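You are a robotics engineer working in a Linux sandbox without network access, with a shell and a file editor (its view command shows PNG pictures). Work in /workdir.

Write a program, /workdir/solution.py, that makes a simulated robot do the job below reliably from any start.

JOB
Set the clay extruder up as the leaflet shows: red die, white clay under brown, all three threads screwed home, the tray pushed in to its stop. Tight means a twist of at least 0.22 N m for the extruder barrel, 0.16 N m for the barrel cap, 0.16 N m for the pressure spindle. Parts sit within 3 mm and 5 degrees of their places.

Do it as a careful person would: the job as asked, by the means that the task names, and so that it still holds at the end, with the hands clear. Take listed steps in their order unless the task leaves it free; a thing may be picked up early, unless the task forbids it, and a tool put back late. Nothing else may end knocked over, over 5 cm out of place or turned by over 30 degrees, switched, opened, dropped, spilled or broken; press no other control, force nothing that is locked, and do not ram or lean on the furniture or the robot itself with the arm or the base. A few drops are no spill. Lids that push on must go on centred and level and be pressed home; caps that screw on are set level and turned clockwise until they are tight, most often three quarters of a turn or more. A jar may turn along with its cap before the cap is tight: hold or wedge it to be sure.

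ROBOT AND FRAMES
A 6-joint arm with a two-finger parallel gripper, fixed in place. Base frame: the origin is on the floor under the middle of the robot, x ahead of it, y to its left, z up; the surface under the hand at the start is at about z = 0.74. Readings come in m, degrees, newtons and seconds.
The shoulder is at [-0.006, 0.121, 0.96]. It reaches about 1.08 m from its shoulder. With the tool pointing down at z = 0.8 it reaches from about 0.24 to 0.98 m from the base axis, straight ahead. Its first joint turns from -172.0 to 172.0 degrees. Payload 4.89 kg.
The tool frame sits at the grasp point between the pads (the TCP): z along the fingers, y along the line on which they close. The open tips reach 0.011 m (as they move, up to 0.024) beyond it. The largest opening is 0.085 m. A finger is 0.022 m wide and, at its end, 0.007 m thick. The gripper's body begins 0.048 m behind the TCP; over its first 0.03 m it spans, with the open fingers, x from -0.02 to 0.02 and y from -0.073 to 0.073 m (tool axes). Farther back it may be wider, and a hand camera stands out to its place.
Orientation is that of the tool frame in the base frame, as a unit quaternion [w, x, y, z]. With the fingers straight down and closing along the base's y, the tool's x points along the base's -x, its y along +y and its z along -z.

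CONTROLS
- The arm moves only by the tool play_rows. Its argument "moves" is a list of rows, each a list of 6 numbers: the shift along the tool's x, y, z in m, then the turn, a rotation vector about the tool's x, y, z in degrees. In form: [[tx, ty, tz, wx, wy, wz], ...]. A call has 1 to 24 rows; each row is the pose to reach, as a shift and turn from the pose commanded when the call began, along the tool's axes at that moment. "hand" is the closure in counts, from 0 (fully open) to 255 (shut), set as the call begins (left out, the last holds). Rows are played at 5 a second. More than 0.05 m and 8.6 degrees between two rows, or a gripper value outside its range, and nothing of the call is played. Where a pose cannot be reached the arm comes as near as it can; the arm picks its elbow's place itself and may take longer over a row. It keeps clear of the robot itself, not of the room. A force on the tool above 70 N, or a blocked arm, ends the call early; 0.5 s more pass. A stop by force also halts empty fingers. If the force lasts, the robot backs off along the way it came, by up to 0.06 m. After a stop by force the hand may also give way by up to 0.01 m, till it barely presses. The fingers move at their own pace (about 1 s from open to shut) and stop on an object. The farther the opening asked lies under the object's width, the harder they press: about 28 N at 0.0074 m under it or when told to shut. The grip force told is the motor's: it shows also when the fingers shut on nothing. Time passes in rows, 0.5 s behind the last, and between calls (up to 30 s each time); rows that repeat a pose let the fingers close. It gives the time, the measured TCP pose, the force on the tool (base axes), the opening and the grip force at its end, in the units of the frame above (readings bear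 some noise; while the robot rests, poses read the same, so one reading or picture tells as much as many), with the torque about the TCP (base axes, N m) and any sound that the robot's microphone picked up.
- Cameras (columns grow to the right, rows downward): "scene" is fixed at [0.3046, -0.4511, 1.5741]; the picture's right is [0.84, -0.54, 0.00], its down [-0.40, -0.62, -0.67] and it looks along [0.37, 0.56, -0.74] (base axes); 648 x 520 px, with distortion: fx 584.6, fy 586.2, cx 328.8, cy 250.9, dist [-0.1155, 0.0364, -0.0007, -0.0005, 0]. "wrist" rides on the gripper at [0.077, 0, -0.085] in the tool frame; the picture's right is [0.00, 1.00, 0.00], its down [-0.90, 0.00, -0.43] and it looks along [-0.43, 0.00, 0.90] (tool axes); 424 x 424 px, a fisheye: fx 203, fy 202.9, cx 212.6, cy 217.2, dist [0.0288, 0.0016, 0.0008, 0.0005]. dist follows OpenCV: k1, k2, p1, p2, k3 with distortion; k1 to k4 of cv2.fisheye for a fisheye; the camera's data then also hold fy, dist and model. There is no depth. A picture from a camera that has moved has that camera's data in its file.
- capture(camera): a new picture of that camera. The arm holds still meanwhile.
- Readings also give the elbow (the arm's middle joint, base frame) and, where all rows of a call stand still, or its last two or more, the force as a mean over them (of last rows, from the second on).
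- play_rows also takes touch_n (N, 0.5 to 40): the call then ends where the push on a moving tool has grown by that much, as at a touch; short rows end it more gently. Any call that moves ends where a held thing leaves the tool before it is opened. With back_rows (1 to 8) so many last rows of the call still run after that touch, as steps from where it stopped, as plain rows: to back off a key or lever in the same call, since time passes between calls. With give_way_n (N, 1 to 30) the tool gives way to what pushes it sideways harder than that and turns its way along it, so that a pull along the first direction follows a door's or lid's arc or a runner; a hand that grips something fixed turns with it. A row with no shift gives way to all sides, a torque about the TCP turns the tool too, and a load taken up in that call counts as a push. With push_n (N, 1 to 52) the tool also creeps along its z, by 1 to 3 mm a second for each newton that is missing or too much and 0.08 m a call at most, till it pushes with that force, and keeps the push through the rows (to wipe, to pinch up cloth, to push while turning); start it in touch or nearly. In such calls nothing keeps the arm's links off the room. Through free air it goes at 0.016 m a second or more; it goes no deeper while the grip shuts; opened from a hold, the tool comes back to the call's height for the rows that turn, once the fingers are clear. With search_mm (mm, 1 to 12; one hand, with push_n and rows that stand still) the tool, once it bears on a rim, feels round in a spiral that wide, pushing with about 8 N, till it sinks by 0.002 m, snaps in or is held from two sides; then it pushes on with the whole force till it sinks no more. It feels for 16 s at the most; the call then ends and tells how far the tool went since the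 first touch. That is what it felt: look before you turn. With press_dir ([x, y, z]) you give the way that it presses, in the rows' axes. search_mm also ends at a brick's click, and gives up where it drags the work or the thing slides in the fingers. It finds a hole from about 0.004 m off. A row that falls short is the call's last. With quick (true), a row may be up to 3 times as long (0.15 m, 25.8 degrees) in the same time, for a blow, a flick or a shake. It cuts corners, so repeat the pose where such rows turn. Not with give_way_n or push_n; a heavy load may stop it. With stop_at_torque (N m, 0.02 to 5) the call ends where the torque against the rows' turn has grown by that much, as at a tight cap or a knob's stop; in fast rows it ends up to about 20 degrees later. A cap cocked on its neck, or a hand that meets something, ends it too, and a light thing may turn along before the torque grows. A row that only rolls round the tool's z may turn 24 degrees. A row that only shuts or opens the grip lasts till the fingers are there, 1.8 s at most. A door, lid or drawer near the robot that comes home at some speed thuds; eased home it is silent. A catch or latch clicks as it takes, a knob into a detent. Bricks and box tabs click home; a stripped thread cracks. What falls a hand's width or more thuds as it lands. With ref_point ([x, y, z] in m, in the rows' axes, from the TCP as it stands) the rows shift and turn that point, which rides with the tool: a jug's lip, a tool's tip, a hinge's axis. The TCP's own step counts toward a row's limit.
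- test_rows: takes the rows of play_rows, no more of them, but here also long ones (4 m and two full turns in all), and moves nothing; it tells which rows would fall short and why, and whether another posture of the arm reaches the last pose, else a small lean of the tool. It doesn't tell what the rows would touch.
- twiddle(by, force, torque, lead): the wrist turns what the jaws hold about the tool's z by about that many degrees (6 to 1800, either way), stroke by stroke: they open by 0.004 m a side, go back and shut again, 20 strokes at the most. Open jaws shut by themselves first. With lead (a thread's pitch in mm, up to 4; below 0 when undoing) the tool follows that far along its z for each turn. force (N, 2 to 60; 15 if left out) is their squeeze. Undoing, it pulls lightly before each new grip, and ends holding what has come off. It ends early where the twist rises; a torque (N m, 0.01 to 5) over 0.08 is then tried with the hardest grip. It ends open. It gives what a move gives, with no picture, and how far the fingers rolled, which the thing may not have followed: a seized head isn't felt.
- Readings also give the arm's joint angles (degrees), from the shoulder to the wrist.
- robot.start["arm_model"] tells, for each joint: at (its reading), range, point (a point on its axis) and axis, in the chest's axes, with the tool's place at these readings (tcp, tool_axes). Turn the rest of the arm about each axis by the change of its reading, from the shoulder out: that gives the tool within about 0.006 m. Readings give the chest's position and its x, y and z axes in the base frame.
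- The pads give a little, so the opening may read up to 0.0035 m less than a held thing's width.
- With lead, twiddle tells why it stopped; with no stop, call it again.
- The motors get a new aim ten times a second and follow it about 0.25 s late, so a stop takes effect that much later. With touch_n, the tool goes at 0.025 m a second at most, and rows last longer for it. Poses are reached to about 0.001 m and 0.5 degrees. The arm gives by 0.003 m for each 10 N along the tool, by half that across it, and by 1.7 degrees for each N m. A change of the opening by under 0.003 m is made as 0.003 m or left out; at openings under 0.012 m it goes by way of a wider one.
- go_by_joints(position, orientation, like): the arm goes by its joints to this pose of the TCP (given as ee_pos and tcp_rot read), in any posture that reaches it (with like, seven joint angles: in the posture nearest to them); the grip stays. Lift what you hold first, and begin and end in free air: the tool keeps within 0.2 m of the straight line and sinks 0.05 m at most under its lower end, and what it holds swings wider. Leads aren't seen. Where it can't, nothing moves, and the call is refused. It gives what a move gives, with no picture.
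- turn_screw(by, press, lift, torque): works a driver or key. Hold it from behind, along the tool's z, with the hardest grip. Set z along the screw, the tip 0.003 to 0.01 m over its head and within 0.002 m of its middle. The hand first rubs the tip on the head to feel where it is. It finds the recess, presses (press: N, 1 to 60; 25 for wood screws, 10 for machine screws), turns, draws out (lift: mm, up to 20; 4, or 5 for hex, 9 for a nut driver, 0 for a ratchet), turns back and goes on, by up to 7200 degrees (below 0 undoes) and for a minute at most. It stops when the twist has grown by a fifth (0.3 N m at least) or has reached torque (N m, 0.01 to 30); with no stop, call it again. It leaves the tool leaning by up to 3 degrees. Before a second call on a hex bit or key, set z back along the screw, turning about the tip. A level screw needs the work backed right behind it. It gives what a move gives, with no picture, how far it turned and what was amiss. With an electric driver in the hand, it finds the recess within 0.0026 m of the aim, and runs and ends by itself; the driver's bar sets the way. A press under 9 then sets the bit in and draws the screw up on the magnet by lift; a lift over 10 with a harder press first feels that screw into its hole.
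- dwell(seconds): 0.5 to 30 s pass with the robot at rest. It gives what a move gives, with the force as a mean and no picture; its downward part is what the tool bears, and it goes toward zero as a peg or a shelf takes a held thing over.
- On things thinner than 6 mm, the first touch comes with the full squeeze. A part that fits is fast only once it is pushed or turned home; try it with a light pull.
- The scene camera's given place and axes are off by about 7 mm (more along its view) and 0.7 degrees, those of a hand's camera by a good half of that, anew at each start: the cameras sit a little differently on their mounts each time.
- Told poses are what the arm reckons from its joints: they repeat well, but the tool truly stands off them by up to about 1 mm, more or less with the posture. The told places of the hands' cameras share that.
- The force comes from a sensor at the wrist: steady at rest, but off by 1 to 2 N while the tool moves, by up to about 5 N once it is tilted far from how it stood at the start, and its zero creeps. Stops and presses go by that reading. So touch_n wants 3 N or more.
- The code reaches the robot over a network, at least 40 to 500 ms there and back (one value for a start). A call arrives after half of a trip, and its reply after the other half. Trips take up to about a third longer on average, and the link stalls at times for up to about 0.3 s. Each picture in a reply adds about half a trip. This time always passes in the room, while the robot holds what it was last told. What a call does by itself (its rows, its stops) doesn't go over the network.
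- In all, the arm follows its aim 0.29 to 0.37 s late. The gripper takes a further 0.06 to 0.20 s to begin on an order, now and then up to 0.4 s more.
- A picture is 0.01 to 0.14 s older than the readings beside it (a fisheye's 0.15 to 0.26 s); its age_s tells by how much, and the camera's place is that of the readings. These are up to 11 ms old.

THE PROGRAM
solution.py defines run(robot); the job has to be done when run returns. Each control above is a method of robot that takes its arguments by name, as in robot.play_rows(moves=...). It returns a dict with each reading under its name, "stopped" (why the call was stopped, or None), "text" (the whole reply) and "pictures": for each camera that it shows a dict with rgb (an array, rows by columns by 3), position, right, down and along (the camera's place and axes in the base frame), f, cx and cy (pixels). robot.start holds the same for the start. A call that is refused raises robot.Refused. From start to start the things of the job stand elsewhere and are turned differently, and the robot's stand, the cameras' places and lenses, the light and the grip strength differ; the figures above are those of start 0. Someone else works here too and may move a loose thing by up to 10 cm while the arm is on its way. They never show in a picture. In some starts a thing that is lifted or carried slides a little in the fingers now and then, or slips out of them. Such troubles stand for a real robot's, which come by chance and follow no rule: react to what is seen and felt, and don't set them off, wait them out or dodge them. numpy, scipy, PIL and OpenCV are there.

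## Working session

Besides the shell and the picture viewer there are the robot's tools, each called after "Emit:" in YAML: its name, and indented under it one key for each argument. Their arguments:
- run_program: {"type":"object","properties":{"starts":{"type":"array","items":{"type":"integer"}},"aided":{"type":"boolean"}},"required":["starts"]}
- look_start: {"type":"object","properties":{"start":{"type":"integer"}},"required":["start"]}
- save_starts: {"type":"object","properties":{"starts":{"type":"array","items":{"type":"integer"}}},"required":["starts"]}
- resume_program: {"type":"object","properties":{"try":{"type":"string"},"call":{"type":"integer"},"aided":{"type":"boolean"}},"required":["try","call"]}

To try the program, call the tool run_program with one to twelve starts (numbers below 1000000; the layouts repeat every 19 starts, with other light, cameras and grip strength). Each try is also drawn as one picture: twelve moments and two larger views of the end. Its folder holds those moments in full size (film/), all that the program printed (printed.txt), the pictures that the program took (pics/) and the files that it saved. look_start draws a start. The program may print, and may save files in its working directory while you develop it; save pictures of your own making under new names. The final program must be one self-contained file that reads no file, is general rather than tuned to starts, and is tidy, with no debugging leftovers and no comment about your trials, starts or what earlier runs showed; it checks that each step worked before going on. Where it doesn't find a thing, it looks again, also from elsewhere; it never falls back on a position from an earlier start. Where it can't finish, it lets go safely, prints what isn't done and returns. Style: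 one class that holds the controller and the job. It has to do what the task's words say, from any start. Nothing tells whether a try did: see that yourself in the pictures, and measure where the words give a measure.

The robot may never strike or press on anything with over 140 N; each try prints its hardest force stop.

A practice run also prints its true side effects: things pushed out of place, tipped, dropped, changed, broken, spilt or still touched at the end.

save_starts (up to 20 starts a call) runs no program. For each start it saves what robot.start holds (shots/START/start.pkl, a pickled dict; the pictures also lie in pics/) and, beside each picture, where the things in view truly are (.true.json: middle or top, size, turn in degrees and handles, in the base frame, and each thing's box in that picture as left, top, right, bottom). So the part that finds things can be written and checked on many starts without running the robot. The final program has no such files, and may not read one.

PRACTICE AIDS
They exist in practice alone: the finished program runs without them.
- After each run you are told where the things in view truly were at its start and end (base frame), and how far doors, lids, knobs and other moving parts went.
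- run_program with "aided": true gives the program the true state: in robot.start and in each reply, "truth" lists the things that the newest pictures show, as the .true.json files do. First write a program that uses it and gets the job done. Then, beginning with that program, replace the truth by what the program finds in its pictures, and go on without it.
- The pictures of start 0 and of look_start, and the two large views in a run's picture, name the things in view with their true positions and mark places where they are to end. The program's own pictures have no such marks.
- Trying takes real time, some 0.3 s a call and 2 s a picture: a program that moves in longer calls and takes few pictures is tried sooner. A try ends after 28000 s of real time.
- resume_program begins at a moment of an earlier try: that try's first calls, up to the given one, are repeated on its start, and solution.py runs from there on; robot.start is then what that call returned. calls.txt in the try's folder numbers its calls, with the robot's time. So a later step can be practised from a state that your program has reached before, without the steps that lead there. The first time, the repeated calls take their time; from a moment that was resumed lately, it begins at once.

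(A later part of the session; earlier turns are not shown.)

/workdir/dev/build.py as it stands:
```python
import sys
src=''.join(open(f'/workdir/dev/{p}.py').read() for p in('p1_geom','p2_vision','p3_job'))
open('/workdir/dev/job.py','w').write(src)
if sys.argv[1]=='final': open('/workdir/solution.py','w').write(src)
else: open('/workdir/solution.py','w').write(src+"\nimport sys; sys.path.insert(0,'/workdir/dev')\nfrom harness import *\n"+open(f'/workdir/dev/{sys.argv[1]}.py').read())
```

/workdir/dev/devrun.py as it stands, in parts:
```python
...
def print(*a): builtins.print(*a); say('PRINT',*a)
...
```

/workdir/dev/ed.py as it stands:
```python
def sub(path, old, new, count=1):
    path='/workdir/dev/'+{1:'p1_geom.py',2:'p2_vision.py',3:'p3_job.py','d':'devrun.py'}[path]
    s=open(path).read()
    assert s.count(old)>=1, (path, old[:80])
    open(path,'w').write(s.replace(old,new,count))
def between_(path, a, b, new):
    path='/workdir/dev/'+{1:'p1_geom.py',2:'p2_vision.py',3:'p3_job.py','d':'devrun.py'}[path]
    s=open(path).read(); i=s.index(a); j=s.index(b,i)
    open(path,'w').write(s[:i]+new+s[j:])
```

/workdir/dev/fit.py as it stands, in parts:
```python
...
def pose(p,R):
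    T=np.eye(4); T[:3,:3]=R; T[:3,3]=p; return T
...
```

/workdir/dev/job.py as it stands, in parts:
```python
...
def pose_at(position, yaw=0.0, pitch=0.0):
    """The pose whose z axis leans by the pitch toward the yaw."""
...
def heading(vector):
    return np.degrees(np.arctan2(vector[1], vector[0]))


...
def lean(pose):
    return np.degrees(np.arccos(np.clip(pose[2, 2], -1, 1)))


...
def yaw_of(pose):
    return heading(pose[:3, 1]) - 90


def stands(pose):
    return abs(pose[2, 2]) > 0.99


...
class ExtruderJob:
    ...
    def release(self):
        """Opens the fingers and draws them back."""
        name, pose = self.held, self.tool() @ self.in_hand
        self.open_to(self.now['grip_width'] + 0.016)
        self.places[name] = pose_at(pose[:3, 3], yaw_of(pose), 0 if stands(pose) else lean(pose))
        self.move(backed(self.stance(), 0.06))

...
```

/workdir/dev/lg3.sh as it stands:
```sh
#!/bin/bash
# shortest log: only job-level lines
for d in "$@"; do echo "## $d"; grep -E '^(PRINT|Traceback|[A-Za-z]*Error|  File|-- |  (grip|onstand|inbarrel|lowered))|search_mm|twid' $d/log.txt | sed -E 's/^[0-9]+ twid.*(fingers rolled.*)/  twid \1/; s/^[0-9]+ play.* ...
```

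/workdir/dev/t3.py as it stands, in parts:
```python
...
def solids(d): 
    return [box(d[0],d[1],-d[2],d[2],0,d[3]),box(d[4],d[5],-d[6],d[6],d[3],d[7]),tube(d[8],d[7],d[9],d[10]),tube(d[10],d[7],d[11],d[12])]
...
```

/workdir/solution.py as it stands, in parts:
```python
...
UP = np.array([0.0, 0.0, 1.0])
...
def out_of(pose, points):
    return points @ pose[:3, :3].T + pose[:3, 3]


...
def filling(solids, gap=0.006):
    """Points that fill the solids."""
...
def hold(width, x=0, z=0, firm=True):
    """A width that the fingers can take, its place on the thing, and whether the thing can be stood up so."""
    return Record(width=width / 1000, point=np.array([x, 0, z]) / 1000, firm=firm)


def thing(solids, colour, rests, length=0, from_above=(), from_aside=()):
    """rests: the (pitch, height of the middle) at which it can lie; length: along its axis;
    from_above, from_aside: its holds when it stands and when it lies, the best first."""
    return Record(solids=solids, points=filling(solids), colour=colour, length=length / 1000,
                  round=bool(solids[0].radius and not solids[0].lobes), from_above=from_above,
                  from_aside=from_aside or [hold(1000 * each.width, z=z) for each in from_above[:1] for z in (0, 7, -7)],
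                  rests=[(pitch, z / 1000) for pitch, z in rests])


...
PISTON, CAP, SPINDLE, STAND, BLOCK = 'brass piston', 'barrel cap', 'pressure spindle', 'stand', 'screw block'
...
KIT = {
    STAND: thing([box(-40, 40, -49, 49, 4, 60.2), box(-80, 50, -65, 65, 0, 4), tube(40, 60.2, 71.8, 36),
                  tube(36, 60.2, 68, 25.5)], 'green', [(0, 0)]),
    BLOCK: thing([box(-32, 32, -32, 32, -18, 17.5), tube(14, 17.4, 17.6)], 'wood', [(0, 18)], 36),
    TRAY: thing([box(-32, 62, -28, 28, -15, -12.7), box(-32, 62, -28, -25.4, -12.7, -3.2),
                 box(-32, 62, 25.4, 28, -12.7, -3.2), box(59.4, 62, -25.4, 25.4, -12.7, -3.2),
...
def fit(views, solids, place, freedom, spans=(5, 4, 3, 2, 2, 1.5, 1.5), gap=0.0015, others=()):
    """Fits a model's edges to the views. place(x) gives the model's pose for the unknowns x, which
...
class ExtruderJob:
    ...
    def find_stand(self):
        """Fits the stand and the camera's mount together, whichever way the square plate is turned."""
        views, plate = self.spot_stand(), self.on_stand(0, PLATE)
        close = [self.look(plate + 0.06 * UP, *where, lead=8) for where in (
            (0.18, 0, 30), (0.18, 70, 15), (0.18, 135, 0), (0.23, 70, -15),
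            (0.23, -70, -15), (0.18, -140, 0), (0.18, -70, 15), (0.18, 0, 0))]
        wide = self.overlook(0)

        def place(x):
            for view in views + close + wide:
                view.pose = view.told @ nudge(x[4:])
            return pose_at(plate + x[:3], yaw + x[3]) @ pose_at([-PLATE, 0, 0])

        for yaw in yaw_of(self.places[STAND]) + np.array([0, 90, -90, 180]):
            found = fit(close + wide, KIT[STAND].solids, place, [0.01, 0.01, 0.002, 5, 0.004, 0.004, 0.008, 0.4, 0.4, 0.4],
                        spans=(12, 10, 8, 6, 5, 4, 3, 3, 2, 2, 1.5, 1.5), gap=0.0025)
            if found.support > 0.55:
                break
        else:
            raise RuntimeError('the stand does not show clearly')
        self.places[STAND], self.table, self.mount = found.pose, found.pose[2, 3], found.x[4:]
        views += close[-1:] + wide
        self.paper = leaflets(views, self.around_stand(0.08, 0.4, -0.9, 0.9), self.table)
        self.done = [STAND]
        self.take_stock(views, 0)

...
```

```bash
cd /workdir; grep -n -E 'find barrel cap|set down|grip barrel' runs/028_start70/log.txt | cut -c1-150 | sed -n 28,75p; grep -n -B12 -A3 'set down barrel cap True' runs/028_start70/log.txt | head -24 | cut -c1-200
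```

```text
170:  find barrel cap True [0.16, 0.05, 0.61, 0.6] [  41.2 -156.3   10. ] 0 0 err [-0.2 -0.7 -0.1] ang 180
175:  grip barrel cap [ 0.  0. -7.] width 0.047 firm 1 yaw 0 tilt 0 gap 0.011 upright 1 ready 1 cost 0.066
181:  find barrel cap True [0.64] [  41.2 -156.3   10. ] 0 0 err [-0.3 -0.7 -0.1] ang 180
183:  grip barrel cap [ 0.  0. -7.] width 0.047 firm 1 yaw 0 tilt 30 gap 0.011 upright 0 ready 0 cost 19.1
189:  find barrel cap True [0.68] [  41.1 -156.5   10.1] 0 180 err [-0.4 -0.9  0. ] ang 0
195:-- set down barrel cap False
201:  grip barrel cap [0. 0. 0.] width 0.047 firm 1 yaw 60.2 tilt 45 gap 0.011 upright 1 ready 0 cost 13.2
208:  find barrel cap True [0.16, 0.0, 0.7, 0.7] [  32.2 -150.    10. ] 0 0 err [-0.2 -0.4 -0.1] ang 180
210:  grip barrel cap [ 0.  0. -7.] width 0.047 firm 1 yaw 0 tilt 0 gap 0.011 upright 1 ready 1 cost 0.0618
216:  find barrel cap True [0.66] [  32.6 -150.    10. ] 0 0 err [ 0.1 -0.4 -0.1] ang 180
218:  grip barrel cap [ 0.  0. -7.] width 0.047 firm 1 yaw 0 tilt 30 gap 0.011 upright 0 ready 0 cost 19.1
224:  find barrel cap True [0.71] [  32.8 -150.     9.7] 0 180 err [ 0.4 -0.4 -0.4] ang 0
230:-- set down barrel cap False
236:  grip barrel cap [0. 0. 0.] width 0.047 firm 1 yaw 59.8 tilt 45 gap 0.011 upright 1 ready 0 cost 13.2
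243:  find barrel cap True [0.59] [  15.5 -174.2   23.5] -120 90 err [-0.9  0.4 -0.6] ang 116
245:  grip barrel cap [0. 0. 0.] width 0.047 firm 1 yaw 60 tilt 45 gap 0.011 upright 1 ready 0 cost 13.2
251:  find barrel cap True [0.54] [  15.6 -174.7   23.3] -124 82 err [ 0.2 -0.1  0.2] ang 120
253:  grip barrel cap [0. 0. 0.] width 0.047 firm 1 yaw 55.9 tilt 38 gap 0.011 upright 1 ready 0 cost 13
259:  find barrel cap True [0.58] [  15.7 -175.1   23.1] -121 79 err [ 0.3 -0.5  0. ] ang 117
265:-- set down barrel cap True
271:  grip barrel cap [ 0.  0. -7.] width 0.047 firm 1 yaw -15 tilt 0 gap 0.011 upright 1 ready 1 cost 0.0632
277:  find barrel cap True [0.5, 0.0, 0.66, 0.21] [  20.1 -180.8   10. ] 0 0 err [-0.3 -1.2 -6.1] ang 178
279:  grip barrel cap [ 0.  0. -7.] width 0.047 firm 1 yaw -15 tilt 30 gap 0.011 upright 0 ready 0 cost 19.1
285:  find barrel cap True [0.72] [  20.7 -180.6    9.8] 0 180 err [ 0.2 -0.9 -6.3] ang 2
291:-- set down barrel cap False
314:  find barrel cap True [0.12, 0.04, 0.57, 0.57] [  30.9 -148.8   10. ] 0 0 err [-0.5 -0.2 -0.1] ang 180
327:  grip barrel cap [ 0.  0. -7.] width 0.047 firm 1 yaw 0 tilt 0 gap 0.011 upright 1 ready 1 cost 0.0611
333:  find barrel cap True [0.67] [  30.8 -148.9   10. ] 0 0 err [-0.7 -0.3 -0.1] ang 180
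335:  grip barrel cap [ 0.  0. -7.] width 0.047 firm 1 yaw 0 tilt 30 gap 0.011 upright 0 ready 0 cost 19.1
341:  find barrel cap True [0.71] [  31.  -148.8    9.7] 0 180 err [-0.5 -0.2 -0.3] ang 0
347:-- set down barrel cap False
353:  grip barrel cap [0. 0. 0.] width 0.047 firm 1 yaw 60.2 tilt 45 gap 0.011 upright 1 ready 0 cost 13.2
360:  find barrel cap True [0.56] [  27.4 -181.    23.5] -122 90 err [-0.1  0.6  0.4] ang 111
362:  grip barrel cap [0. 0. 0.] width 0.047 firm 1 yaw 58.2 tilt 45 gap 0.011 upright 1 ready 0 cost 13.2
368:  find barrel cap True [0.59] [  26.6 -182.9   23.5] -120 90 err [-0.9 -1.3  0.4] ang 112
374:-- set down barrel cap True
380:  grip barrel cap [ 0.  0. -7.] width 0.047 firm 1 yaw -15 tilt 0 gap 0.011 upright 1 ready 1 cost 0.0622
386:  find barrel cap True [0.41, 0.0, 0.66, 0.25] [  19.5 -179.5   10. ] 0 0 err [ 0.  -0.9 -0.1] ang 180
388:  grip barrel cap [ 0.  0. -7.] width 0.047 firm 1 yaw -15 tilt 30 gap 0.011 upright 0 ready 0 cost 19.1
394:  find barrel cap True [0.7] [  19.7 -179.3   10. ] 0 180 err [ 0.2 -0.7 -0.1] ang 0
400:-- set down barrel cap False
406:  grip barrel cap [0. 0. 0.] width 0.047 firm 1 yaw 59.8 tilt 45 gap 0.011 upright 1 ready 0 cost 13.2
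413:  find barrel cap True [0.23, 0.0, 0.69, 0.25] [  30.3 -149.4   10. ] 0 0 err [-0.1 -0.8 -0.1] ang 180
415:  grip barrel cap [ 0.  0. -7.] width 0.047 firm 1 yaw 0 tilt 0 gap 0.011 upright 1 ready 1 cost 0.0614
421:  find barrel cap True [0.69] [  30.7 -149.4   10. ] 0 0 err [ 0.2 -0.8 -0.1] ang 180
423:  grip barrel cap [ 0.  0. -7.] width 0.047 firm 1 yaw 0 tilt 30 gap 0.011 upright 0 ready 0 cost 19.1
429:  find barrel cap True [0.72] [  30.7 -149.3    9.8] 0 180 err [ 0.2 -0.7 -0.2] ang 0
435:-- set down barrel cap False
253-  grip barrel cap [0. 0. 0.] width 0.047 firm 1 yaw 55.9 tilt 38 gap 0.011 upright 1 ready 0 cost 13
254-173 play 2 {'hand': 48} t 1442.0 [0.6594, -0.1359, 0.8057] j6 -106.5 F [1.6, 0.2, 0.9] [-0.04, 0.28, 0.14] w 0.0692 0.0 mean force: [1.41, 0.2, 0.86]
255-174 play 8  t 1444.5 [0.723, -0.0363, 0.8488] j6 -70.9 F [0.3, -1.1, 0.1] [0.15, 0.03, -0.01] w 0.0692 0.0
256-175 capture
257-176 play 7  t 1447.1 [0.6591, -0.131, 0.81] j6 -96.9 F [0.8, -0.7, 0.4] [0.1, 0.18, 0.11] w 0.0692 0.0
258-177 capture
259-  find barrel cap True [0.58] [  15.7 -175.1   23.1] -121 79 err [ 0.3 -0.5  0. ] ang 117
260-  still 0.59
261-178 play 2  t 1449.2 [0.6633, -0.129, 0.8057] j6 -100.8 F [0.9, -1.6, 0.9] [0.15, 0.2, 0.15] w 0.0692 0.2
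262-179 play 3 {'touch_n': 6} t 1451.9 [0.6771, -0.1052, 0.77] j6 -97.3 F [0.8, -1.1, 2.4] [-0.01, 0.25, 0.11] w 0.0692 0.1
263-180 play 2 {'hand': 159} t 1453.7 [0.6771, -0.1053, 0.7701] j6 -97.3 F [0.8, -1.2, 2.2] [0.06, 0.22, 0.13] w 0.0464 20.1 mean force: [0.78, -1.18, 2.3]
264-181 play 5  t 1455.4 [0.6772, -0.1053, 0.8201] j6 -97.3 F [1.9, -0.5, 0.3] [0.04, 0.3, 0.16] w 0.0464 20.0
265:-- set down barrel cap True
266-182 play 17  t 1459.7 [0.6894, -0.1082, 0.7857] j6 4.8 F [0.2, -0.4, -1.3] [0.05, 0.05, -0.05] w 0.0464 20.2
267-183 play 3 {'touch_n': 4} t 1461.7 [0.6896, -0.1078, 0.7638] j6 4.8 F [0.2, -0.6, 0.3] [0.04, 0.0, -0.07] w 0.0464 20.2 stopped in row 2: the force on the tool changed by as much as was asked; the
268-184 play 2 {'hand': 68} t 1463.3 [0.6896, -0.1078, 0.7638] j6 4.8 F [-0.1, -0.8, -0.3] [0.09, -0.04, -0.09] w 0.0629 0.0 mean force: [0.14, -0.67, -0.21]
--
362-  grip barrel cap [0. 0. 0.] width 0.047 firm 1 yaw 58.2 tilt 45 gap 0.011 upright 1 ready 0 cost 13.2
363-251 play 2 {'hand': 48} t 1655.6 [0.6644, -0.1418, 0.8056] j6 -107.8 F [0.6, 0.1, 0.8] [-0.03, 0.17, 0.06] w 0.0692 0.0 mean force: [0.62, -0.04, 0.59]
364-252 play 8  t 1658.0 [0.7321, -0.0408, 0.8478] j6 -73.5 F [0.6, -0.6, -0.5] [0.08, 0.09, -0.01] w 0.0692 0.2
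365-253 capture
366-254 play 8  t 1660.7 [0.6694, -0.1427, 0.8055] j6 -104.6 F [1.4, -1.0, 1.3] [0.06, 0.27, 0.18] w 0.0692 0.1
367-255 capture
368-  find barrel cap True [0.59] [  26.6 -182.9   23.5] -120 90 err [-0.9 -1.3  0.4] ang 112
```

```bash
cd /workdir/dev; python3 - <<'E'
from ed import *
sub(3,"""        self.places[name] = pose_at(pose[:3, 3], yaw_of(pose), 0 if stands(pose) else lean(pose))
""","""        angles = (yaw_of(pose), 0) if stands(pose) else (heading(pose[:3, 2]), lean(pose))
        self.places[name] = pose_at(pose[:3, 3], *angles)
""")
E
cd ..; python3 dev/build.py e6
```

```text
(no output)
```

Emit:
resume_program:
  try: "026_start70"
  call: 418
  aided: true

```text
start 70: the program ran to its end; ended at 1624 s after 171 calls; force stops 0; side effects: none; picture: runs/029_start70/film.png
truly, at the start (base frame, m): star die middle [0.693, 0.204, 0.762], turned -118.0 degrees; white clay roll middle [0.635, -0.145, 0.754], turned -99.0 degrees; brown clay roll middle [0.527, -0.05, 0.754], turned -121.0 degrees; brass piston middle [0.848, 0.107, 0.748], turned -110.0 degrees; catch tray middle [0.864, 0.389, 0.755], turned -14.0 degrees; extruder barrel middle [0.705, 0.347, 0.762], turned -147.0 degrees; barrel cap middle [0.814, 0.017, 0.75], turned 119.0 degrees; pressure spindle middle [0.592, -0.024, 0.761], turned -14.0 degrees; square die middle [0.636, 0.234, 0.762], turned -118.0 degrees; coil die middle [0.75, 0.174, 0.762], turned -118.0 degrees; die board middle [0.693, 0.204, 0.749], turned -118.0 degrees
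truly, at the end (base frame, m): catch tray middle [0.654, 0.075, 0.76], turned -90.0 degrees; extruder barrel middle [0.665, 0.075, 0.853], turned -144.0 degrees; barrel cap middle [0.665, 0.075, 0.901], turned 32.0 degrees; pressure spindle middle [0.665, 0.075, 0.927], turned 119.0 degrees; square die middle [0.614, 0.226, 0.759], turned -124.0 degrees; die board middle [0.693, 0.204, 0.749], turned -118.0 degrees; coil die middle [0.75, 0.175, 0.762], turned -118.0 degrees
Trouble with the barrel cap: the barrel cap cannot be taken from above
The extruder is set up.
```

```bash
cd /workdir; dev/lg3.sh runs/029_start70 | grep -v '^  grip' | cut -c1-150 | head -50; cat dev/sum.py
```

```text
## runs/029_start70
-- survey 0.0 stand [0.6647 0.0746 0.7399] -0.05 mount [-0.0025 -0.0023  0.0001  0.1032  0.0735 -0.127 ] support 0
-- take barrel cap
-- set down barrel cap False
-- take barrel cap
-- set down barrel cap False
-- take barrel cap
-- set down barrel cap False
-- take barrel cap
-- set down barrel cap True
PRINT Trouble with the barrel cap: the barrel cap cannot be taken from above
-- survey 0.0 stand [0.6647 0.0746 0.7399] -0.05 mount [-0.0025 -0.0023  0.0001  0.1032  0.0735 -0.127 ] support 0.9
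-- take barrel cap
  lowered barrel cap off [ 0.4 -0.1  0. ]
  twid fingers rolled: 824.0 strokes: 7 TIGHT
-- take pressure spindle
-- set down pressure spindle True
  lowered pressure spindle off [-0.1  0.1 -3.2]
-- take pressure spindle
  lowered pressure spindle off [ 0.4  0.2 -2.8]
  twid fingers rolled: 920.0 strokes: 6
  twid fingers rolled: 900.0 strokes: 6
  twid fingers rolled: 81.0 strokes: 3 TIGHT
  onstand catch tray True [-22.4   0.   18.1] 0.64 err [ 0.3 -0.3 -2. ] ang 0
PRINT The extruder is set up.
"""one compact block per run: troubles, odd values"""
import sys,re,glob
for d in sys.argv[1:]:
    L=open(d+'/log.txt').read().split('\n'); out=[]
    for l in L:
        if l.startswith(('PRINT','Traceback','  File')) or re.match(r'\w*Error',l): out.append(l[:170])
        elif 'search_mm' in l: out.append('  search '+re.sub(r'; the commanded.*','',l[l.find('the tool went'):])[30:130])
        elif l.startswith('  load') and 'err' in l:
            e=[float(x) for x in re.search(r'err \[([^]]*)\]',l)[1].split()]
            if max(map(abs,e))>2.2 or abs(float(re.search(r' (-?[\d.]+) [\d.]+ at',l)[1]))>2.5 or int(l.split()[-1])>3: out.append(l)
        elif l.startswith('  find') and ('False' in l or ('err' in l and max(abs(float(x)) for x in re.search(r'err \[([^]]*)\]',l)[1].split())>4)): out.append(l[:170])
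        elif l.startswith('  onstand') and ('False' in l): out.append(l)
        elif l.startswith('  inbarrel') and 'False' in l: out.append(l)
        elif l.startswith('  still') and float(l.split()[1])<0.3: out.append(l)
        elif re.search(r'stopped in row \d+: (?!the force on the tool changed|it sank)',l) and 'touch_n' not in l: out.append(l[:60]+' ... '+l[l.find('stopped'):][:100])
    takes=[l[8:].split()[-1] for l in L if l.startswith('-- take')]
    rolled=[re.search(r'rolled: ([-\d.]+)',l)[1][:-2] for l in L if 'rolled' in l]
    print('##',d,'takes',len(takes),'grips',sum(l.startswith('  grip') for l in L),'rolled',*rolled); print('\n'.join(out))
```

```bash
cd /workdir; mv dev/resume.txt tmp/resume_cap.txt; cp dev/p1_geom.py tmp/p1_v3.py; cp dev/p2_vision.py tmp/p2_v3.py; cp dev/p3_job.py tmp/p3_v3.py; python3 dev/build.py final; awk 'length>120{print FILENAME":"FNR": "length": "$0}' dev/p1_geom.py dev/p2_vision.py dev/p3_job.py; python3 - <<'E'
import ast,re
s=open('/workdir/solution.py').read(); t=ast.parse(s)
names=set()
for n in ast.walk(t):
    if isinstance(n,(ast.FunctionDef,ast.ClassDef)): names.add(n.name)
    if isinstance(n,ast.Name) and isinstance(n.ctx,ast.Store): names.add(n.id)
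    if isinstance(n,ast.Attribute) and isinstance(n.ctx,ast.Store): names.add(n.attr)
    if isinstance(n,ast.arg): names.add(n.arg)
print([n for n in names if len(re.findall(r'\b'+n+r'\b',s))<2])
E
```

```text
dev/p1_geom.py:226: 121:                   from_aside=from_aside or [hold(1000 * each.width, z=z) for each in from_above[:1] for z in (0, 7, -7)],
dev/p3_job.py:231: 123:             found = fit(close + wide, KIT[STAND].solids, place, [0.01, 0.01, 0.002, 5, 0.004, 0.004, 0.008, 0.4, 0.4, 0.4],
dev/p3_job.py:489: 125:             spots = spots[order[room[order] > 0.06][:50]] - out_of(pose_at([0, 0, 0], 0, pitch), kit.points)[:, 2].min() * UP
['__init__']
```

```bash
cd /workdir/dev; python3 - <<'E'
from ed import *
sub(1,"""    return Record(solids=solids, points=filling(solids), colour=colour, length=length / 1000,
                  round=bool(solids[0].radius and not solids[0].lobes), from_above=from_above,
                  from_aside=from_aside or [hold(1000 * each.width, z=z) for each in from_above[:1] for z in (0, 7, -7)],
                  rests=[(pitch, z / 1000) for pitch, z in rests])
""","""    from_aside = from_aside or [hold(1000 * each.width, z=z) for each in from_above[:1] for z in (0, 7, -7)]
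    return Record(solids=solids, points=filling(solids), colour=colour, length=length / 1000,
                  round=bool(solids[0].radius and not solids[0].lobes), from_above=from_above,
                  from_aside=from_aside, rests=[(pitch, z / 1000) for pitch, z in rests])
""")
sub(3,"""        for yaw in yaw_of(self.places[STAND]) + np.array([0, 90, -90, 180]):
            found = fit(close + wide, KIT[STAND].solids, place, [0.01, 0.01, 0.002, 5, 0.004, 0.004, 0.008, 0.4, 0.4, 0.4],
                        spans=(12, 10, 8, 6, 5, 4, 3, 3, 2, 2, 1.5, 1.5), gap=0.0025)
""","""        freedom = [0.01, 0.01, 0.002, 5] + [0.004, 0.004, 0.008, 0.4, 0.4, 0.4]
        for yaw in yaw_of(self.places[STAND]) + np.array([0, 90, -90, 180]):
            found = fit(close + wide, KIT[STAND].solids, place, freedom,
                        spans=(12, 10, 8, 6, 5, 4, 3, 3, 2, 2, 1.5, 1.5), gap=0.0025)
""")
sub(3,"""            spots = spots[order[room[order] > 0.06][:50]] - out_of(pose_at([0, 0, 0], 0, pitch), kit.points)[:, 2].min() * UP
""","""            lowest = out_of(pose_at([0, 0, 0], 0, pitch), kit.points)[:, 2].min()
            spots = spots[order[room[order] > 0.06][:50]] - lowest * UP
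""")
E
cd ..; python3 dev/build.py final; awk 'length>120' solution.py; python3 -c "import solution"; wc -l solution.py
```

```text
1271 solution.py
```

Emit:
run_program:
  starts: [100,101,102,103,104,105]

```text
start 100: the program ran to its end; ended at 750 s after 228 calls; force stops 0; side effects: none; picture: runs/030_start100/film.png
truly, at the start (base frame, m): star die middle [0.688, 0.122, 0.762], turned -85.0 degrees; white clay roll middle [0.758, -0.011, 0.754], turned 69.0 degrees; brown clay roll middle [0.708, -0.028, 0.754], turned -46.0 degrees; brass piston middle [0.693, -0.146, 0.748], turned -60.0 degrees; catch tray middle [0.443, 0.026, 0.755], turned -127.0 degrees; extruder barrel middle [0.764, 0.222, 0.762], turned 4.0 degrees; barrel cap middle [0.75, -0.339, 0.75], turned -130.0 degrees; pressure spindle middle [0.599, -0.163, 0.761], turned -45.0 degrees; square die middle [0.625, 0.116, 0.762], turned -85.0 degrees; die board middle [0.688, 0.122, 0.749], turned -85.0 degrees; screw block middle [0.76, -0.245, 0.758], turned -90.0 degrees; extruder leaflet middle [0.934, -0.075, 0.873], turned -90.0 degrees; coil die middle [0.752, 0.128, 0.762], turned -85.0 degrees
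truly, at the end (base frame, m): catch tray middle [0.604, -0.075, 0.76], turned -90.0 degrees; extruder barrel middle [0.615, -0.075, 0.853], turned -127.0 degrees; barrel cap middle [0.615, -0.075, 0.901], turned 7.0 degrees; pressure spindle middle [0.615, -0.075, 0.927], turned 112.0 degrees; square die middle [0.625, 0.116, 0.762], turned -85.0 degrees; die board middle [0.688, 0.122, 0.749], turned -85.0 degrees
The extruder is set up.

start 101: the program ran to its end; ended at 976 s after 338 calls; force stops 0; side effects: none; picture: runs/030_start101/film.png
truly, at the start (base frame, m): star die middle [0.732, 0.235, 0.762], turned -95.0 degrees; white clay roll middle [0.607, -0.147, 0.754], turned -105.0 degrees; brown clay roll middle [0.499, 0.055, 0.754], turned -125.0 degrees; brass piston middle [0.723, -0.014, 0.748], turned 45.0 degrees; catch tray middle [0.558, 0.313, 0.755], turned 115.0 degrees; extruder barrel middle [0.828, 0.397, 0.762], turned 156.0 degrees; barrel cap middle [0.8, 0.098, 0.75], turned 175.0 degrees; pressure spindle middle [0.583, 0.118, 0.766], turned 133.0 degrees; square die middle [0.668, 0.241, 0.762], turned -95.0 degrees; screw block middle [0.81, -0.095, 0.758], turned -90.0 degrees; die board middle [0.732, 0.235, 0.749], turned -95.0 degrees; coil die middle [0.795, 0.23, 0.762], turned -95.0 degrees
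truly, at the end (base frame, m): catch tray middle [0.654, 0.075, 0.76], turned -90.0 degrees; extruder barrel middle [0.665, 0.075, 0.853], turned 20.0 degrees; barrel cap middle [0.665, 0.075, 0.901], turned -57.0 degrees; pressure spindle middle [0.665, 0.075, 0.927], turned -126.0 degrees; square die middle [0.668, 0.241, 0.762], turned -95.0 degrees; die board middle [0.732, 0.235, 0.749], turned -95.0 degrees
Trouble with the extruder barrel: the extruder barrel slipped out of the fingers
Trouble with the barrel cap: the barrel cap slipped out of the fingers
The extruder is set up.

start 102: the program ran to its end; ended at 794 s after 232 calls; force stops 0; side effects: none; picture: runs/030_start102/film.png
truly, at the start (base frame, m): star die middle [0.574, 0.119, 0.762], turned -95.0 degrees; white clay roll middle [0.419, -0.077, 0.754], turned -22.0 degrees; brown clay roll middle [0.77, -0.13, 0.754], turned -84.0 degrees; brass piston middle [0.655, -0.178, 0.748], turned -130.0 degrees; catch tray middle [0.755, 0.191, 0.755], turned -136.0 degrees; extruder barrel middle [0.746, -0.008, 0.762], turned 32.0 degrees; barrel cap middle [0.629, -0.294, 0.75], turned 96.0 degrees; pressure spindle middle [0.493, -0.031, 0.755], turned 28.0 degrees; square die middle [0.51, 0.125, 0.762], turned -95.0 degrees; coil die middle [0.637, 0.114, 0.762], turned -95.0 degrees; die board middle [0.574, 0.119, 0.749], turned -95.0 degrees; screw block middle [0.76, -0.245, 0.758], turned -90.0 degrees; extruder leaflet middle [0.938, -0.056, 0.873], turned -89.0 degrees
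truly, at the end (base frame, m): catch tray middle [0.604, -0.074, 0.76], turned -90.0 degrees; extruder barrel middle [0.615, -0.075, 0.853], turned 4.0 degrees; barrel cap middle [0.615, -0.075, 0.901], turned -125.0 degrees; pressure spindle middle [0.615, -0.075, 0.927], turned 175.0 degrees; square die middle [0.51, 0.125, 0.762], turned -95.0 degrees; die board middle [0.574, 0.119, 0.749], turned -95.0 degrees; coil die middle [0.637, 0.114, 0.762], turned -95.0 degrees
The extruder is set up.

start 103: the program ran to its end; ended at 726 s after 215 calls; force stops 0; side effects: none; picture: runs/030_start103/film.png
truly, at the start (base frame, m): star die middle [0.587, 0.213, 0.762], turned -111.0 degrees; white clay roll middle [0.644, -0.191, 0.754], turned -111.0 degrees; brown clay roll middle [0.637, -0.103, 0.754], turned -108.0 degrees; brass piston middle [0.524, -0.044, 0.748], turned 128.0 degrees; catch tray middle [0.781, -0.003, 0.755], turned 14.0 degrees; extruder barrel middle [0.756, 0.295, 0.762], turned -139.0 degrees; barrel cap middle [0.725, -0.289, 0.75], turned -113.0 degrees; pressure spindle middle [0.598, -0.269, 0.761], turned 60.0 degrees; coil die middle [0.647, 0.191, 0.762], turned -111.0 degrees; die board middle [0.587, 0.213, 0.749], turned -111.0 degrees; square die middle [0.528, 0.236, 0.762], turned -111.0 degrees; screw block middle [0.81, -0.145, 0.758], turned -90.0 degrees; extruder leaflet middle [0.97, -0.044, 0.873], turned -92.0 degrees; roof beam middle [0.632, 0.427, 0.759], turned 0.0 degrees
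truly, at the end (base frame, m): catch tray middle [0.654, 0.026, 0.76], turned -90.0 degrees; extruder barrel middle [0.665, 0.025, 0.853], turned 158.0 degrees; barrel cap middle [0.665, 0.025, 0.901], turned 18.0 degrees; pressure spindle middle [0.665, 0.025, 0.927], turned 179.0 degrees; square die middle [0.528, 0.236, 0.762], turned -111.0 degrees; die board middle [0.587, 0.213, 0.749], turned -111.0 degrees; coil die middle [0.647, 0.191, 0.762], turned -111.0 degrees
The extruder is set up.

start 104: the program ran to its end; ended at 823 s after 229 calls; force stops 0; side effects: none; picture: runs/030_start104/film.png
truly, at the start (base frame, m): star die middle [0.795, 0.3, 0.762], turned -100.0 degrees; white clay roll middle [0.702, -0.194, 0.754], turned -82.0 degrees; brown clay roll middle [0.577, 0.144, 0.754], turned 8.0 degrees; brass piston middle [0.6, 0.0, 0.748], turned -84.0 degrees; catch tray middle [0.812, 0.454, 0.755], turned -87.0 degrees; extruder barrel middle [0.854, 0.133, 0.762], turned 92.0 degrees; barrel cap middle [0.625, -0.137, 0.75], turned 51.0 degrees; pressure spindle middle [0.723, -0.031, 0.761], turned 64.0 degrees; square die middle [0.732, 0.311, 0.762], turned -100.0 degrees; die board middle [0.795, 0.3, 0.749], turned -100.0 degrees; coil die middle [0.858, 0.289, 0.762], turned -100.0 degrees; screw block middle [0.86, -0.045, 0.758], turned -90.0 degrees; extruder leaflet middle [1.022, 0.141, 0.873], turned -87.0 degrees
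truly, at the end (base frame, m): catch tray middle [0.704, 0.126, 0.76], turned -90.0 degrees; extruder barrel middle [0.715, 0.125, 0.853], turned -174.0 degrees; barrel cap middle [0.715, 0.125, 0.901], turned -170.0 degrees; pressure spindle middle [0.715, 0.125, 0.927], turned -178.0 degrees; square die middle [0.732, 0.311, 0.762], turned -100.0 degrees; die board middle [0.795, 0.3, 0.749], turned -100.0 degrees
The extruder is set up.

start 105: the program ran to its end; ended at 901 s after 313 calls; force stops 0; side effects: none; picture: runs/030_start105/film.png
truly, at the start (base frame, m): star die middle [0.809, 0.201, 0.762], turned -88.0 degrees; white clay roll middle [0.788, 0.126, 0.754], turned 71.0 degrees; brown clay roll middle [0.818, -0.081, 0.754], turned -169.0 degrees; brass piston middle [0.931, -0.036, 0.748], turned -18.0 degrees; catch tray middle [0.589, 0.317, 0.755], turned 134.0 degrees; extruder barrel middle [0.912, 0.327, 0.762], turned 42.0 degrees; barrel cap middle [0.581, -0.089, 0.75], turned -5.0 degrees; pressure spindle middle [0.879, 0.061, 0.761], turned 147.0 degrees
truly, at the end (base frame, m): catch tray middle [0.754, 0.025, 0.76], turned -90.0 degrees; extruder barrel middle [0.765, 0.025, 0.853], turned -115.0 degrees; barrel cap middle [0.765, 0.025, 0.901], turned 123.0 degrees; pressure spindle middle [0.765, 0.025, 0.927], turned 123.0 degrees; square die middle [0.745, 0.198, 0.762], turned -88.0 degrees; die board middle [0.809, 0.201, 0.749], turned -88.0 degrees
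Trouble with the brass piston: the fingers did not close on the brass piston
Trouble with the barrel cap: the barrel cap slipped out of the fingers
Trouble with the pressure spindle: the pressure spindle slipped out of the fingers
The extruder is set up.
```

View /workdir/runs/030_start105/film.png

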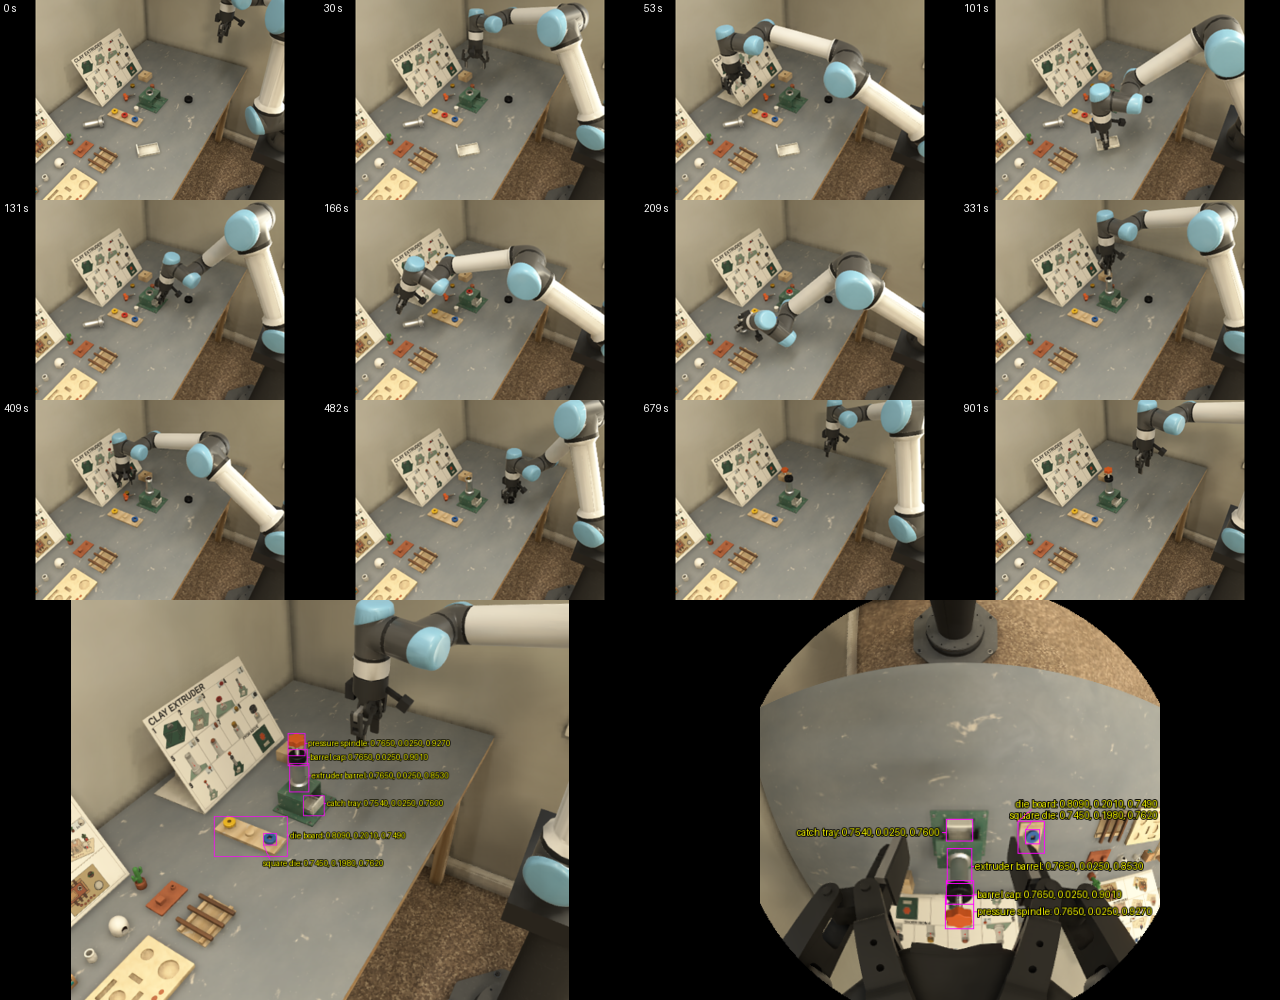

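```bash
cd /workdir; cp solution.py tmp/solution_final_v1.py; ls runs/030_start105; grep -c . runs/030_start105/calls.txt; grep -i -E 'twid' runs/030_start10*/calls.txt | cut -c1-260 | head -12; grep -i -o -h -E 'sound[^;]*|thud[^;]*|crack[^;]*' runs/030_start10*/calls.txt | sort | uniq -c
```

```text
calls.txt
film
film.png
pics
printed.txt
solution.py
313
runs/030_start100/calls.txt:117 319.1 s twiddle
runs/030_start100/calls.txt:184 509.7 s twiddle
runs/030_start100/calls.txt:219 642.8 s twiddle
runs/030_start100/calls.txt:220 711.0 s twiddle
runs/030_start100/calls.txt:221 736.4 s twiddle
runs/030_start101/calls.txt:204 498.9 s twiddle
runs/030_start101/calls.txt:294 729.2 s twiddle
runs/030_start101/calls.txt:329 867.5 s twiddle
runs/030_start101/calls.txt:330 936.1 s twiddle
runs/030_start101/calls.txt:331 961.8 s twiddle
runs/030_start102/calls.txt:140 382.2 s twiddle
runs/030_start102/calls.txt:141 395.7 s twiddle
```

Emit:
run_program:
  starts: [106,107,108,109,110,111,112]

```text
start 106: the program ran to its end; ended at 800 s after 215 calls; force stops 0; side effects: none; picture: runs/031_start106/film.png
truly, at the start (base frame, m): star die middle [0.757, 0.166, 0.762], turned -87.0 degrees; white clay roll middle [0.863, 0.064, 0.754], turned -171.0 degrees; brown clay roll middle [0.849, -0.279, 0.754], turned 93.0 degrees; brass piston middle [0.863, 0.244, 0.748], turned 91.0 degrees; catch tray middle [0.592, 0.164, 0.755], turned 158.0 degrees; extruder barrel middle [0.636, 0.294, 0.762], turned -108.0 degrees; barrel cap middle [0.647, -0.287, 0.75], turned -41.0 degrees; pressure spindle middle [0.745, -0.136, 0.761], turned 4.0 degrees; square die middle [0.693, 0.163, 0.762], turned -87.0 degrees; roof beam middle [0.682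, 0.427, 0.759], turned 0.0 degrees
truly, at the end (base frame, m): catch tray middle [0.704, 0.025, 0.76], turned -90.0 degrees; extruder barrel middle [0.715, 0.025, 0.853], turned 145.0 degrees; barrel cap middle [0.715, 0.025, 0.901], turned 105.0 degrees; pressure spindle middle [0.715, 0.025, 0.927], turned 116.0 degrees; square die middle [0.693, 0.163, 0.762], turned -87.0 degrees; die board middle [0.757, 0.166, 0.749], turned -87.0 degrees; coil die middle [0.821, 0.17, 0.762], turned -87.0 degrees
The extruder is set up.

start 107: the program ran to its end; ended at 807 s after 219 calls; force stops 0; side effects: none; picture: runs/031_start107/film.png
truly, at the start (base frame, m): star die middle [0.763, 0.152, 0.762], turned -118.0 degrees; white clay roll middle [0.516, -0.038, 0.754], turned -140.0 degrees; brown clay roll middle [0.677, -0.109, 0.754], turned 89.0 degrees; brass piston middle [0.872, 0.013, 0.748], turned 175.0 degrees; catch tray middle [0.546, 0.343, 0.755], turned 105.0 degrees; extruder barrel middle [0.802, 0.328, 0.762], turned -138.0 degrees; barrel cap middle [0.765, -0.117, 0.75], turned -2.0 degrees; pressure spindle middle [0.76, -0.295, 0.761], turned 25.0 degrees
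truly, at the end (base frame, m): catch tray middle [0.704, 0.024, 0.76], turned -90.0 degrees; extruder barrel middle [0.715, 0.025, 0.853], turned 23.0 degrees; barrel cap middle [0.715, 0.025, 0.901], turned 114.0 degrees; pressure spindle middle [0.715, 0.025, 0.927], turned -178.0 degrees; square die middle [0.707, 0.182, 0.762], turned -118.0 degrees; die board middle [0.763, 0.152, 0.749], turned -118.0 degrees; coil die middle [0.82, 0.122, 0.762], turned -118.0 degrees
The extruder is set up.

start 108: the program ran to its end; ended at 872 s after 281 calls; force stops 0; side effects: none; picture: runs/031_start108/film.png
truly, at the start (base frame, m): star die middle [0.693, 0.204, 0.762], turned -118.0 degrees; white clay roll middle [0.635, -0.145, 0.754], turned -99.0 degrees; brown clay roll middle [0.527, -0.05, 0.754], turned -121.0 degrees; brass piston middle [0.848, 0.107, 0.748], turned -110.0 degrees; catch tray middle [0.864, 0.389, 0.755], turned -14.0 degrees; extruder barrel middle [0.705, 0.347, 0.762], turned -146.0 degrees; barrel cap middle [0.814, 0.017, 0.75], turned 119.0 degrees; pressure spindle middle [0.592, -0.024, 0.761], turned -14.0 degrees; screw block middle [0.81, -0.095, 0.758], turned -90.0 degrees
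truly, at the end (base frame, m): catch tray middle [0.654, 0.076, 0.76], turned -90.0 degrees; extruder barrel middle [0.665, 0.075, 0.853], turned -178.0 degrees; barrel cap middle [0.665, 0.075, 0.901], turned -119.0 degrees; pressure spindle middle [0.665, 0.075, 0.927], turned 124.0 degrees; square die middle [0.636, 0.234, 0.762], turned -118.0 degrees; die board middle [0.693, 0.204, 0.749], turned -118.0 degrees; coil die middle [0.75, 0.174, 0.762], turned -118.0 degrees
Trouble with the extruder barrel: the extruder barrel slipped out of the fingers
Trouble with the extruder barrel: the extruder barrel slipped out of the fingers
The extruder is set up.

start 109: the program ran to its end; ended at 719 s after 215 calls; force stops 0; side effects: none; picture: runs/031_start109/film.png
truly, at the start (base frame, m): star die middle [0.568, 0.054, 0.762], turned -76.0 degrees; white clay roll middle [0.591, -0.25, 0.754], turned -12.0 degrees; brown clay roll middle [0.413, -0.142, 0.754], turned -66.0 degrees; brass piston middle [0.588, -0.2, 0.748], turned 81.0 degrees; catch tray middle [0.434, 0.159, 0.755], turned -94.0 degrees; extruder barrel middle [0.662, 0.17, 0.762], turned -171.0 degrees; barrel cap middle [0.68, -0.069, 0.75], turned 102.0 degrees; pressure spindle middle [0.485, -0.354, 0.761], turned 56.0 degrees; screw block middle [0.71, -0.245, 0.758], turned -90.0 degrees
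truly, at the end (base frame, m): catch tray middle [0.554, -0.074, 0.76], turned -90.0 degrees; extruder barrel middle [0.565, -0.075, 0.853], turned 86.0 degrees; barrel cap middle [0.565, -0.075, 0.901], turned -129.0 degrees; pressure spindle middle [0.565, -0.075, 0.927], turned -138.0 degrees; square die middle [0.506, 0.038, 0.762], turned -76.0 degrees; die board middle [0.568, 0.054, 0.749], turned -76.0 degrees; coil die middle [0.63, 0.07, 0.762], turned -76.0 degrees
The extruder is set up.

start 110: the program ran to its end; ended at 852 s after 236 calls; force stops 0; side effects: none; picture: runs/031_start110/film.png
truly, at the start (base frame, m): star die middle [0.676, 0.249, 0.762], turned -86.0 degrees; white clay roll middle [0.558, -0.03, 0.754], turned -41.0 degrees; brown clay roll middle [0.707, 0.071, 0.754], turned 98.0 degrees; brass piston middle [0.546, -0.093, 0.748], turned -69.0 degrees; catch tray middle [0.63, 0.391, 0.755], turned 63.0 degrees; extruder barrel middle [0.76, 0.403, 0.762], turned 1.0 degrees; barrel cap middle [0.578, -0.176, 0.75], turned 105.0 degrees; pressure spindle middle [0.553, 0.177, 0.761], turned -48.0 degrees; screw block middle [0.76, -0.095, 0.758], turned -90.0 degrees
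truly, at the end (base frame, m): catch tray middle [0.604, 0.075, 0.76], turned -90.0 degrees; extruder barrel middle [0.615, 0.075, 0.853], turned -16.0 degrees; barrel cap middle [0.615, 0.075, 0.901], turned -116.0 degrees; pressure spindle middle [0.615, 0.075, 0.927], turned 129.0 degrees; square die middle [0.612, 0.245, 0.762], turned -86.0 degrees; die board middle [0.676, 0.249, 0.749], turned -86.0 degrees
The extruder is set up.

start 111: the program ran to its end; ended at 727 s after 215 calls; force stops 0; side effects: none; picture: runs/031_start111/film.png
truly, at the start (base frame, m): star die middle [0.71, 0.14, 0.762], turned -90.0 degrees; white clay roll middle [0.651, -0.156, 0.754], turned -64.0 degrees; brown clay roll middle [0.601, -0.154, 0.754], turned 6.0 degrees; brass piston middle [0.538, 0.063, 0.748], turned 6.0 degrees; catch tray middle [0.777, 0.034, 0.755], turned 134.0 degrees; extruder barrel middle [0.652, 0.228, 0.762], turned 89.0 degrees; barrel cap middle [0.809, -0.354, 0.75], turned -134.0 degrees; pressure spindle middle [0.631, 0.058, 0.757], turned 149.0 degrees; roof beam middle [0.632, 0.377, 0.759], turned 0.0 degrees; roof beam middle [0.632, 0.415, 0.759], turned 0.0 degrees; ribbed drying board middle [0.632, 0.415, 0.747], turned -90.0 degrees; roof beam middle [0.632, 0.453, 0.759], turned 0.0 degrees; square die middle [0.646, 0.14, 0.762], turned -90.0 degrees; flat roof middle [0.755, 0.415, 0.75], turned -90.0 degrees; die board middle [0.71, 0.14, 0.749], turned -90.0 degrees; coil die middle [0.774, 0.14, 0.762], turned -90.0 degrees
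truly, at the end (base frame, m): catch tray middle [0.654, -0.025, 0.76], turned -90.0 degrees; extruder barrel middle [0.665, -0.025, 0.853], turned 107.0 degrees; barrel cap middle [0.665, -0.025, 0.901], turned 7.0 degrees; pressure spindle middle [0.665, -0.025, 0.927], turned -69.0 degrees; square die middle [0.646, 0.14, 0.762], turned -90.0 degrees; die board middle [0.71, 0.14, 0.749], turned -90.0 degrees; coil die middle [0.774, 0.14, 0.762], turned -90.0 degrees
The extruder is set up.

start 112: the program ran to its end; ended at 794 s after 238 calls; force stops 0; side effects: none; picture: runs/031_start112/film.png
truly, at the start (base frame, m): star die middle [0.674, 0.14, 0.762], turned -88.0 degrees; white clay roll middle [0.757, -0.264, 0.754], turned -163.0 degrees; brown clay roll middle [0.536, 0.15, 0.754], turned -47.0 degrees; brass piston middle [0.64, -0.189, 0.748], turned 128.0 degrees; catch tray middle [0.639, 0.229, 0.755], turned -87.0 degrees; extruder barrel middle [0.76, -0.007, 0.762], turned -97.0 degrees; barrel cap middle [0.37, -0.109, 0.75], turned 42.0 degrees; pressure spindle middle [0.642, -0.279, 0.761], turned 39.0 degrees; square die middle [0.61, 0.138, 0.762], turned -88.0 degrees; die board middle [0.674, 0.14, 0.749], turned -88.0 degrees; coil die middle [0.738, 0.142, 0.762], turned -88.0 degrees; roof beam middle [0.582, 0.377, 0.759], turned 0.0 degrees; roof beam middle [0.582, 0.415, 0.759], turned 0.0 degrees; ribbed drying board middle [0.582, 0.415, 0.747], turned -90.0 degrees; extruder leaflet middle [0.936, -0.002, 0.873], turned -90.0 degrees; roof beam middle [0.582, 0.453, 0.759], turned 0.0 degrees
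truly, at the end (base frame, m): catch tray middle [0.604, -0.026, 0.76], turned -90.0 degrees; extruder barrel middle [0.615, -0.025, 0.853], turned -167.0 degrees; barrel cap middle [0.615, -0.025, 0.901], turned 167.0 degrees; pressure spindle middle [0.615, -0.025, 0.927], turned 171.0 degrees; square die middle [0.61, 0.138, 0.762], turned -88.0 degrees; die board middle [0.674, 0.14, 0.749], turned -88.0 degrees
Trouble with the extruder barrel: the extruder barrel slipped out of the fingers
The extruder is set up.
```

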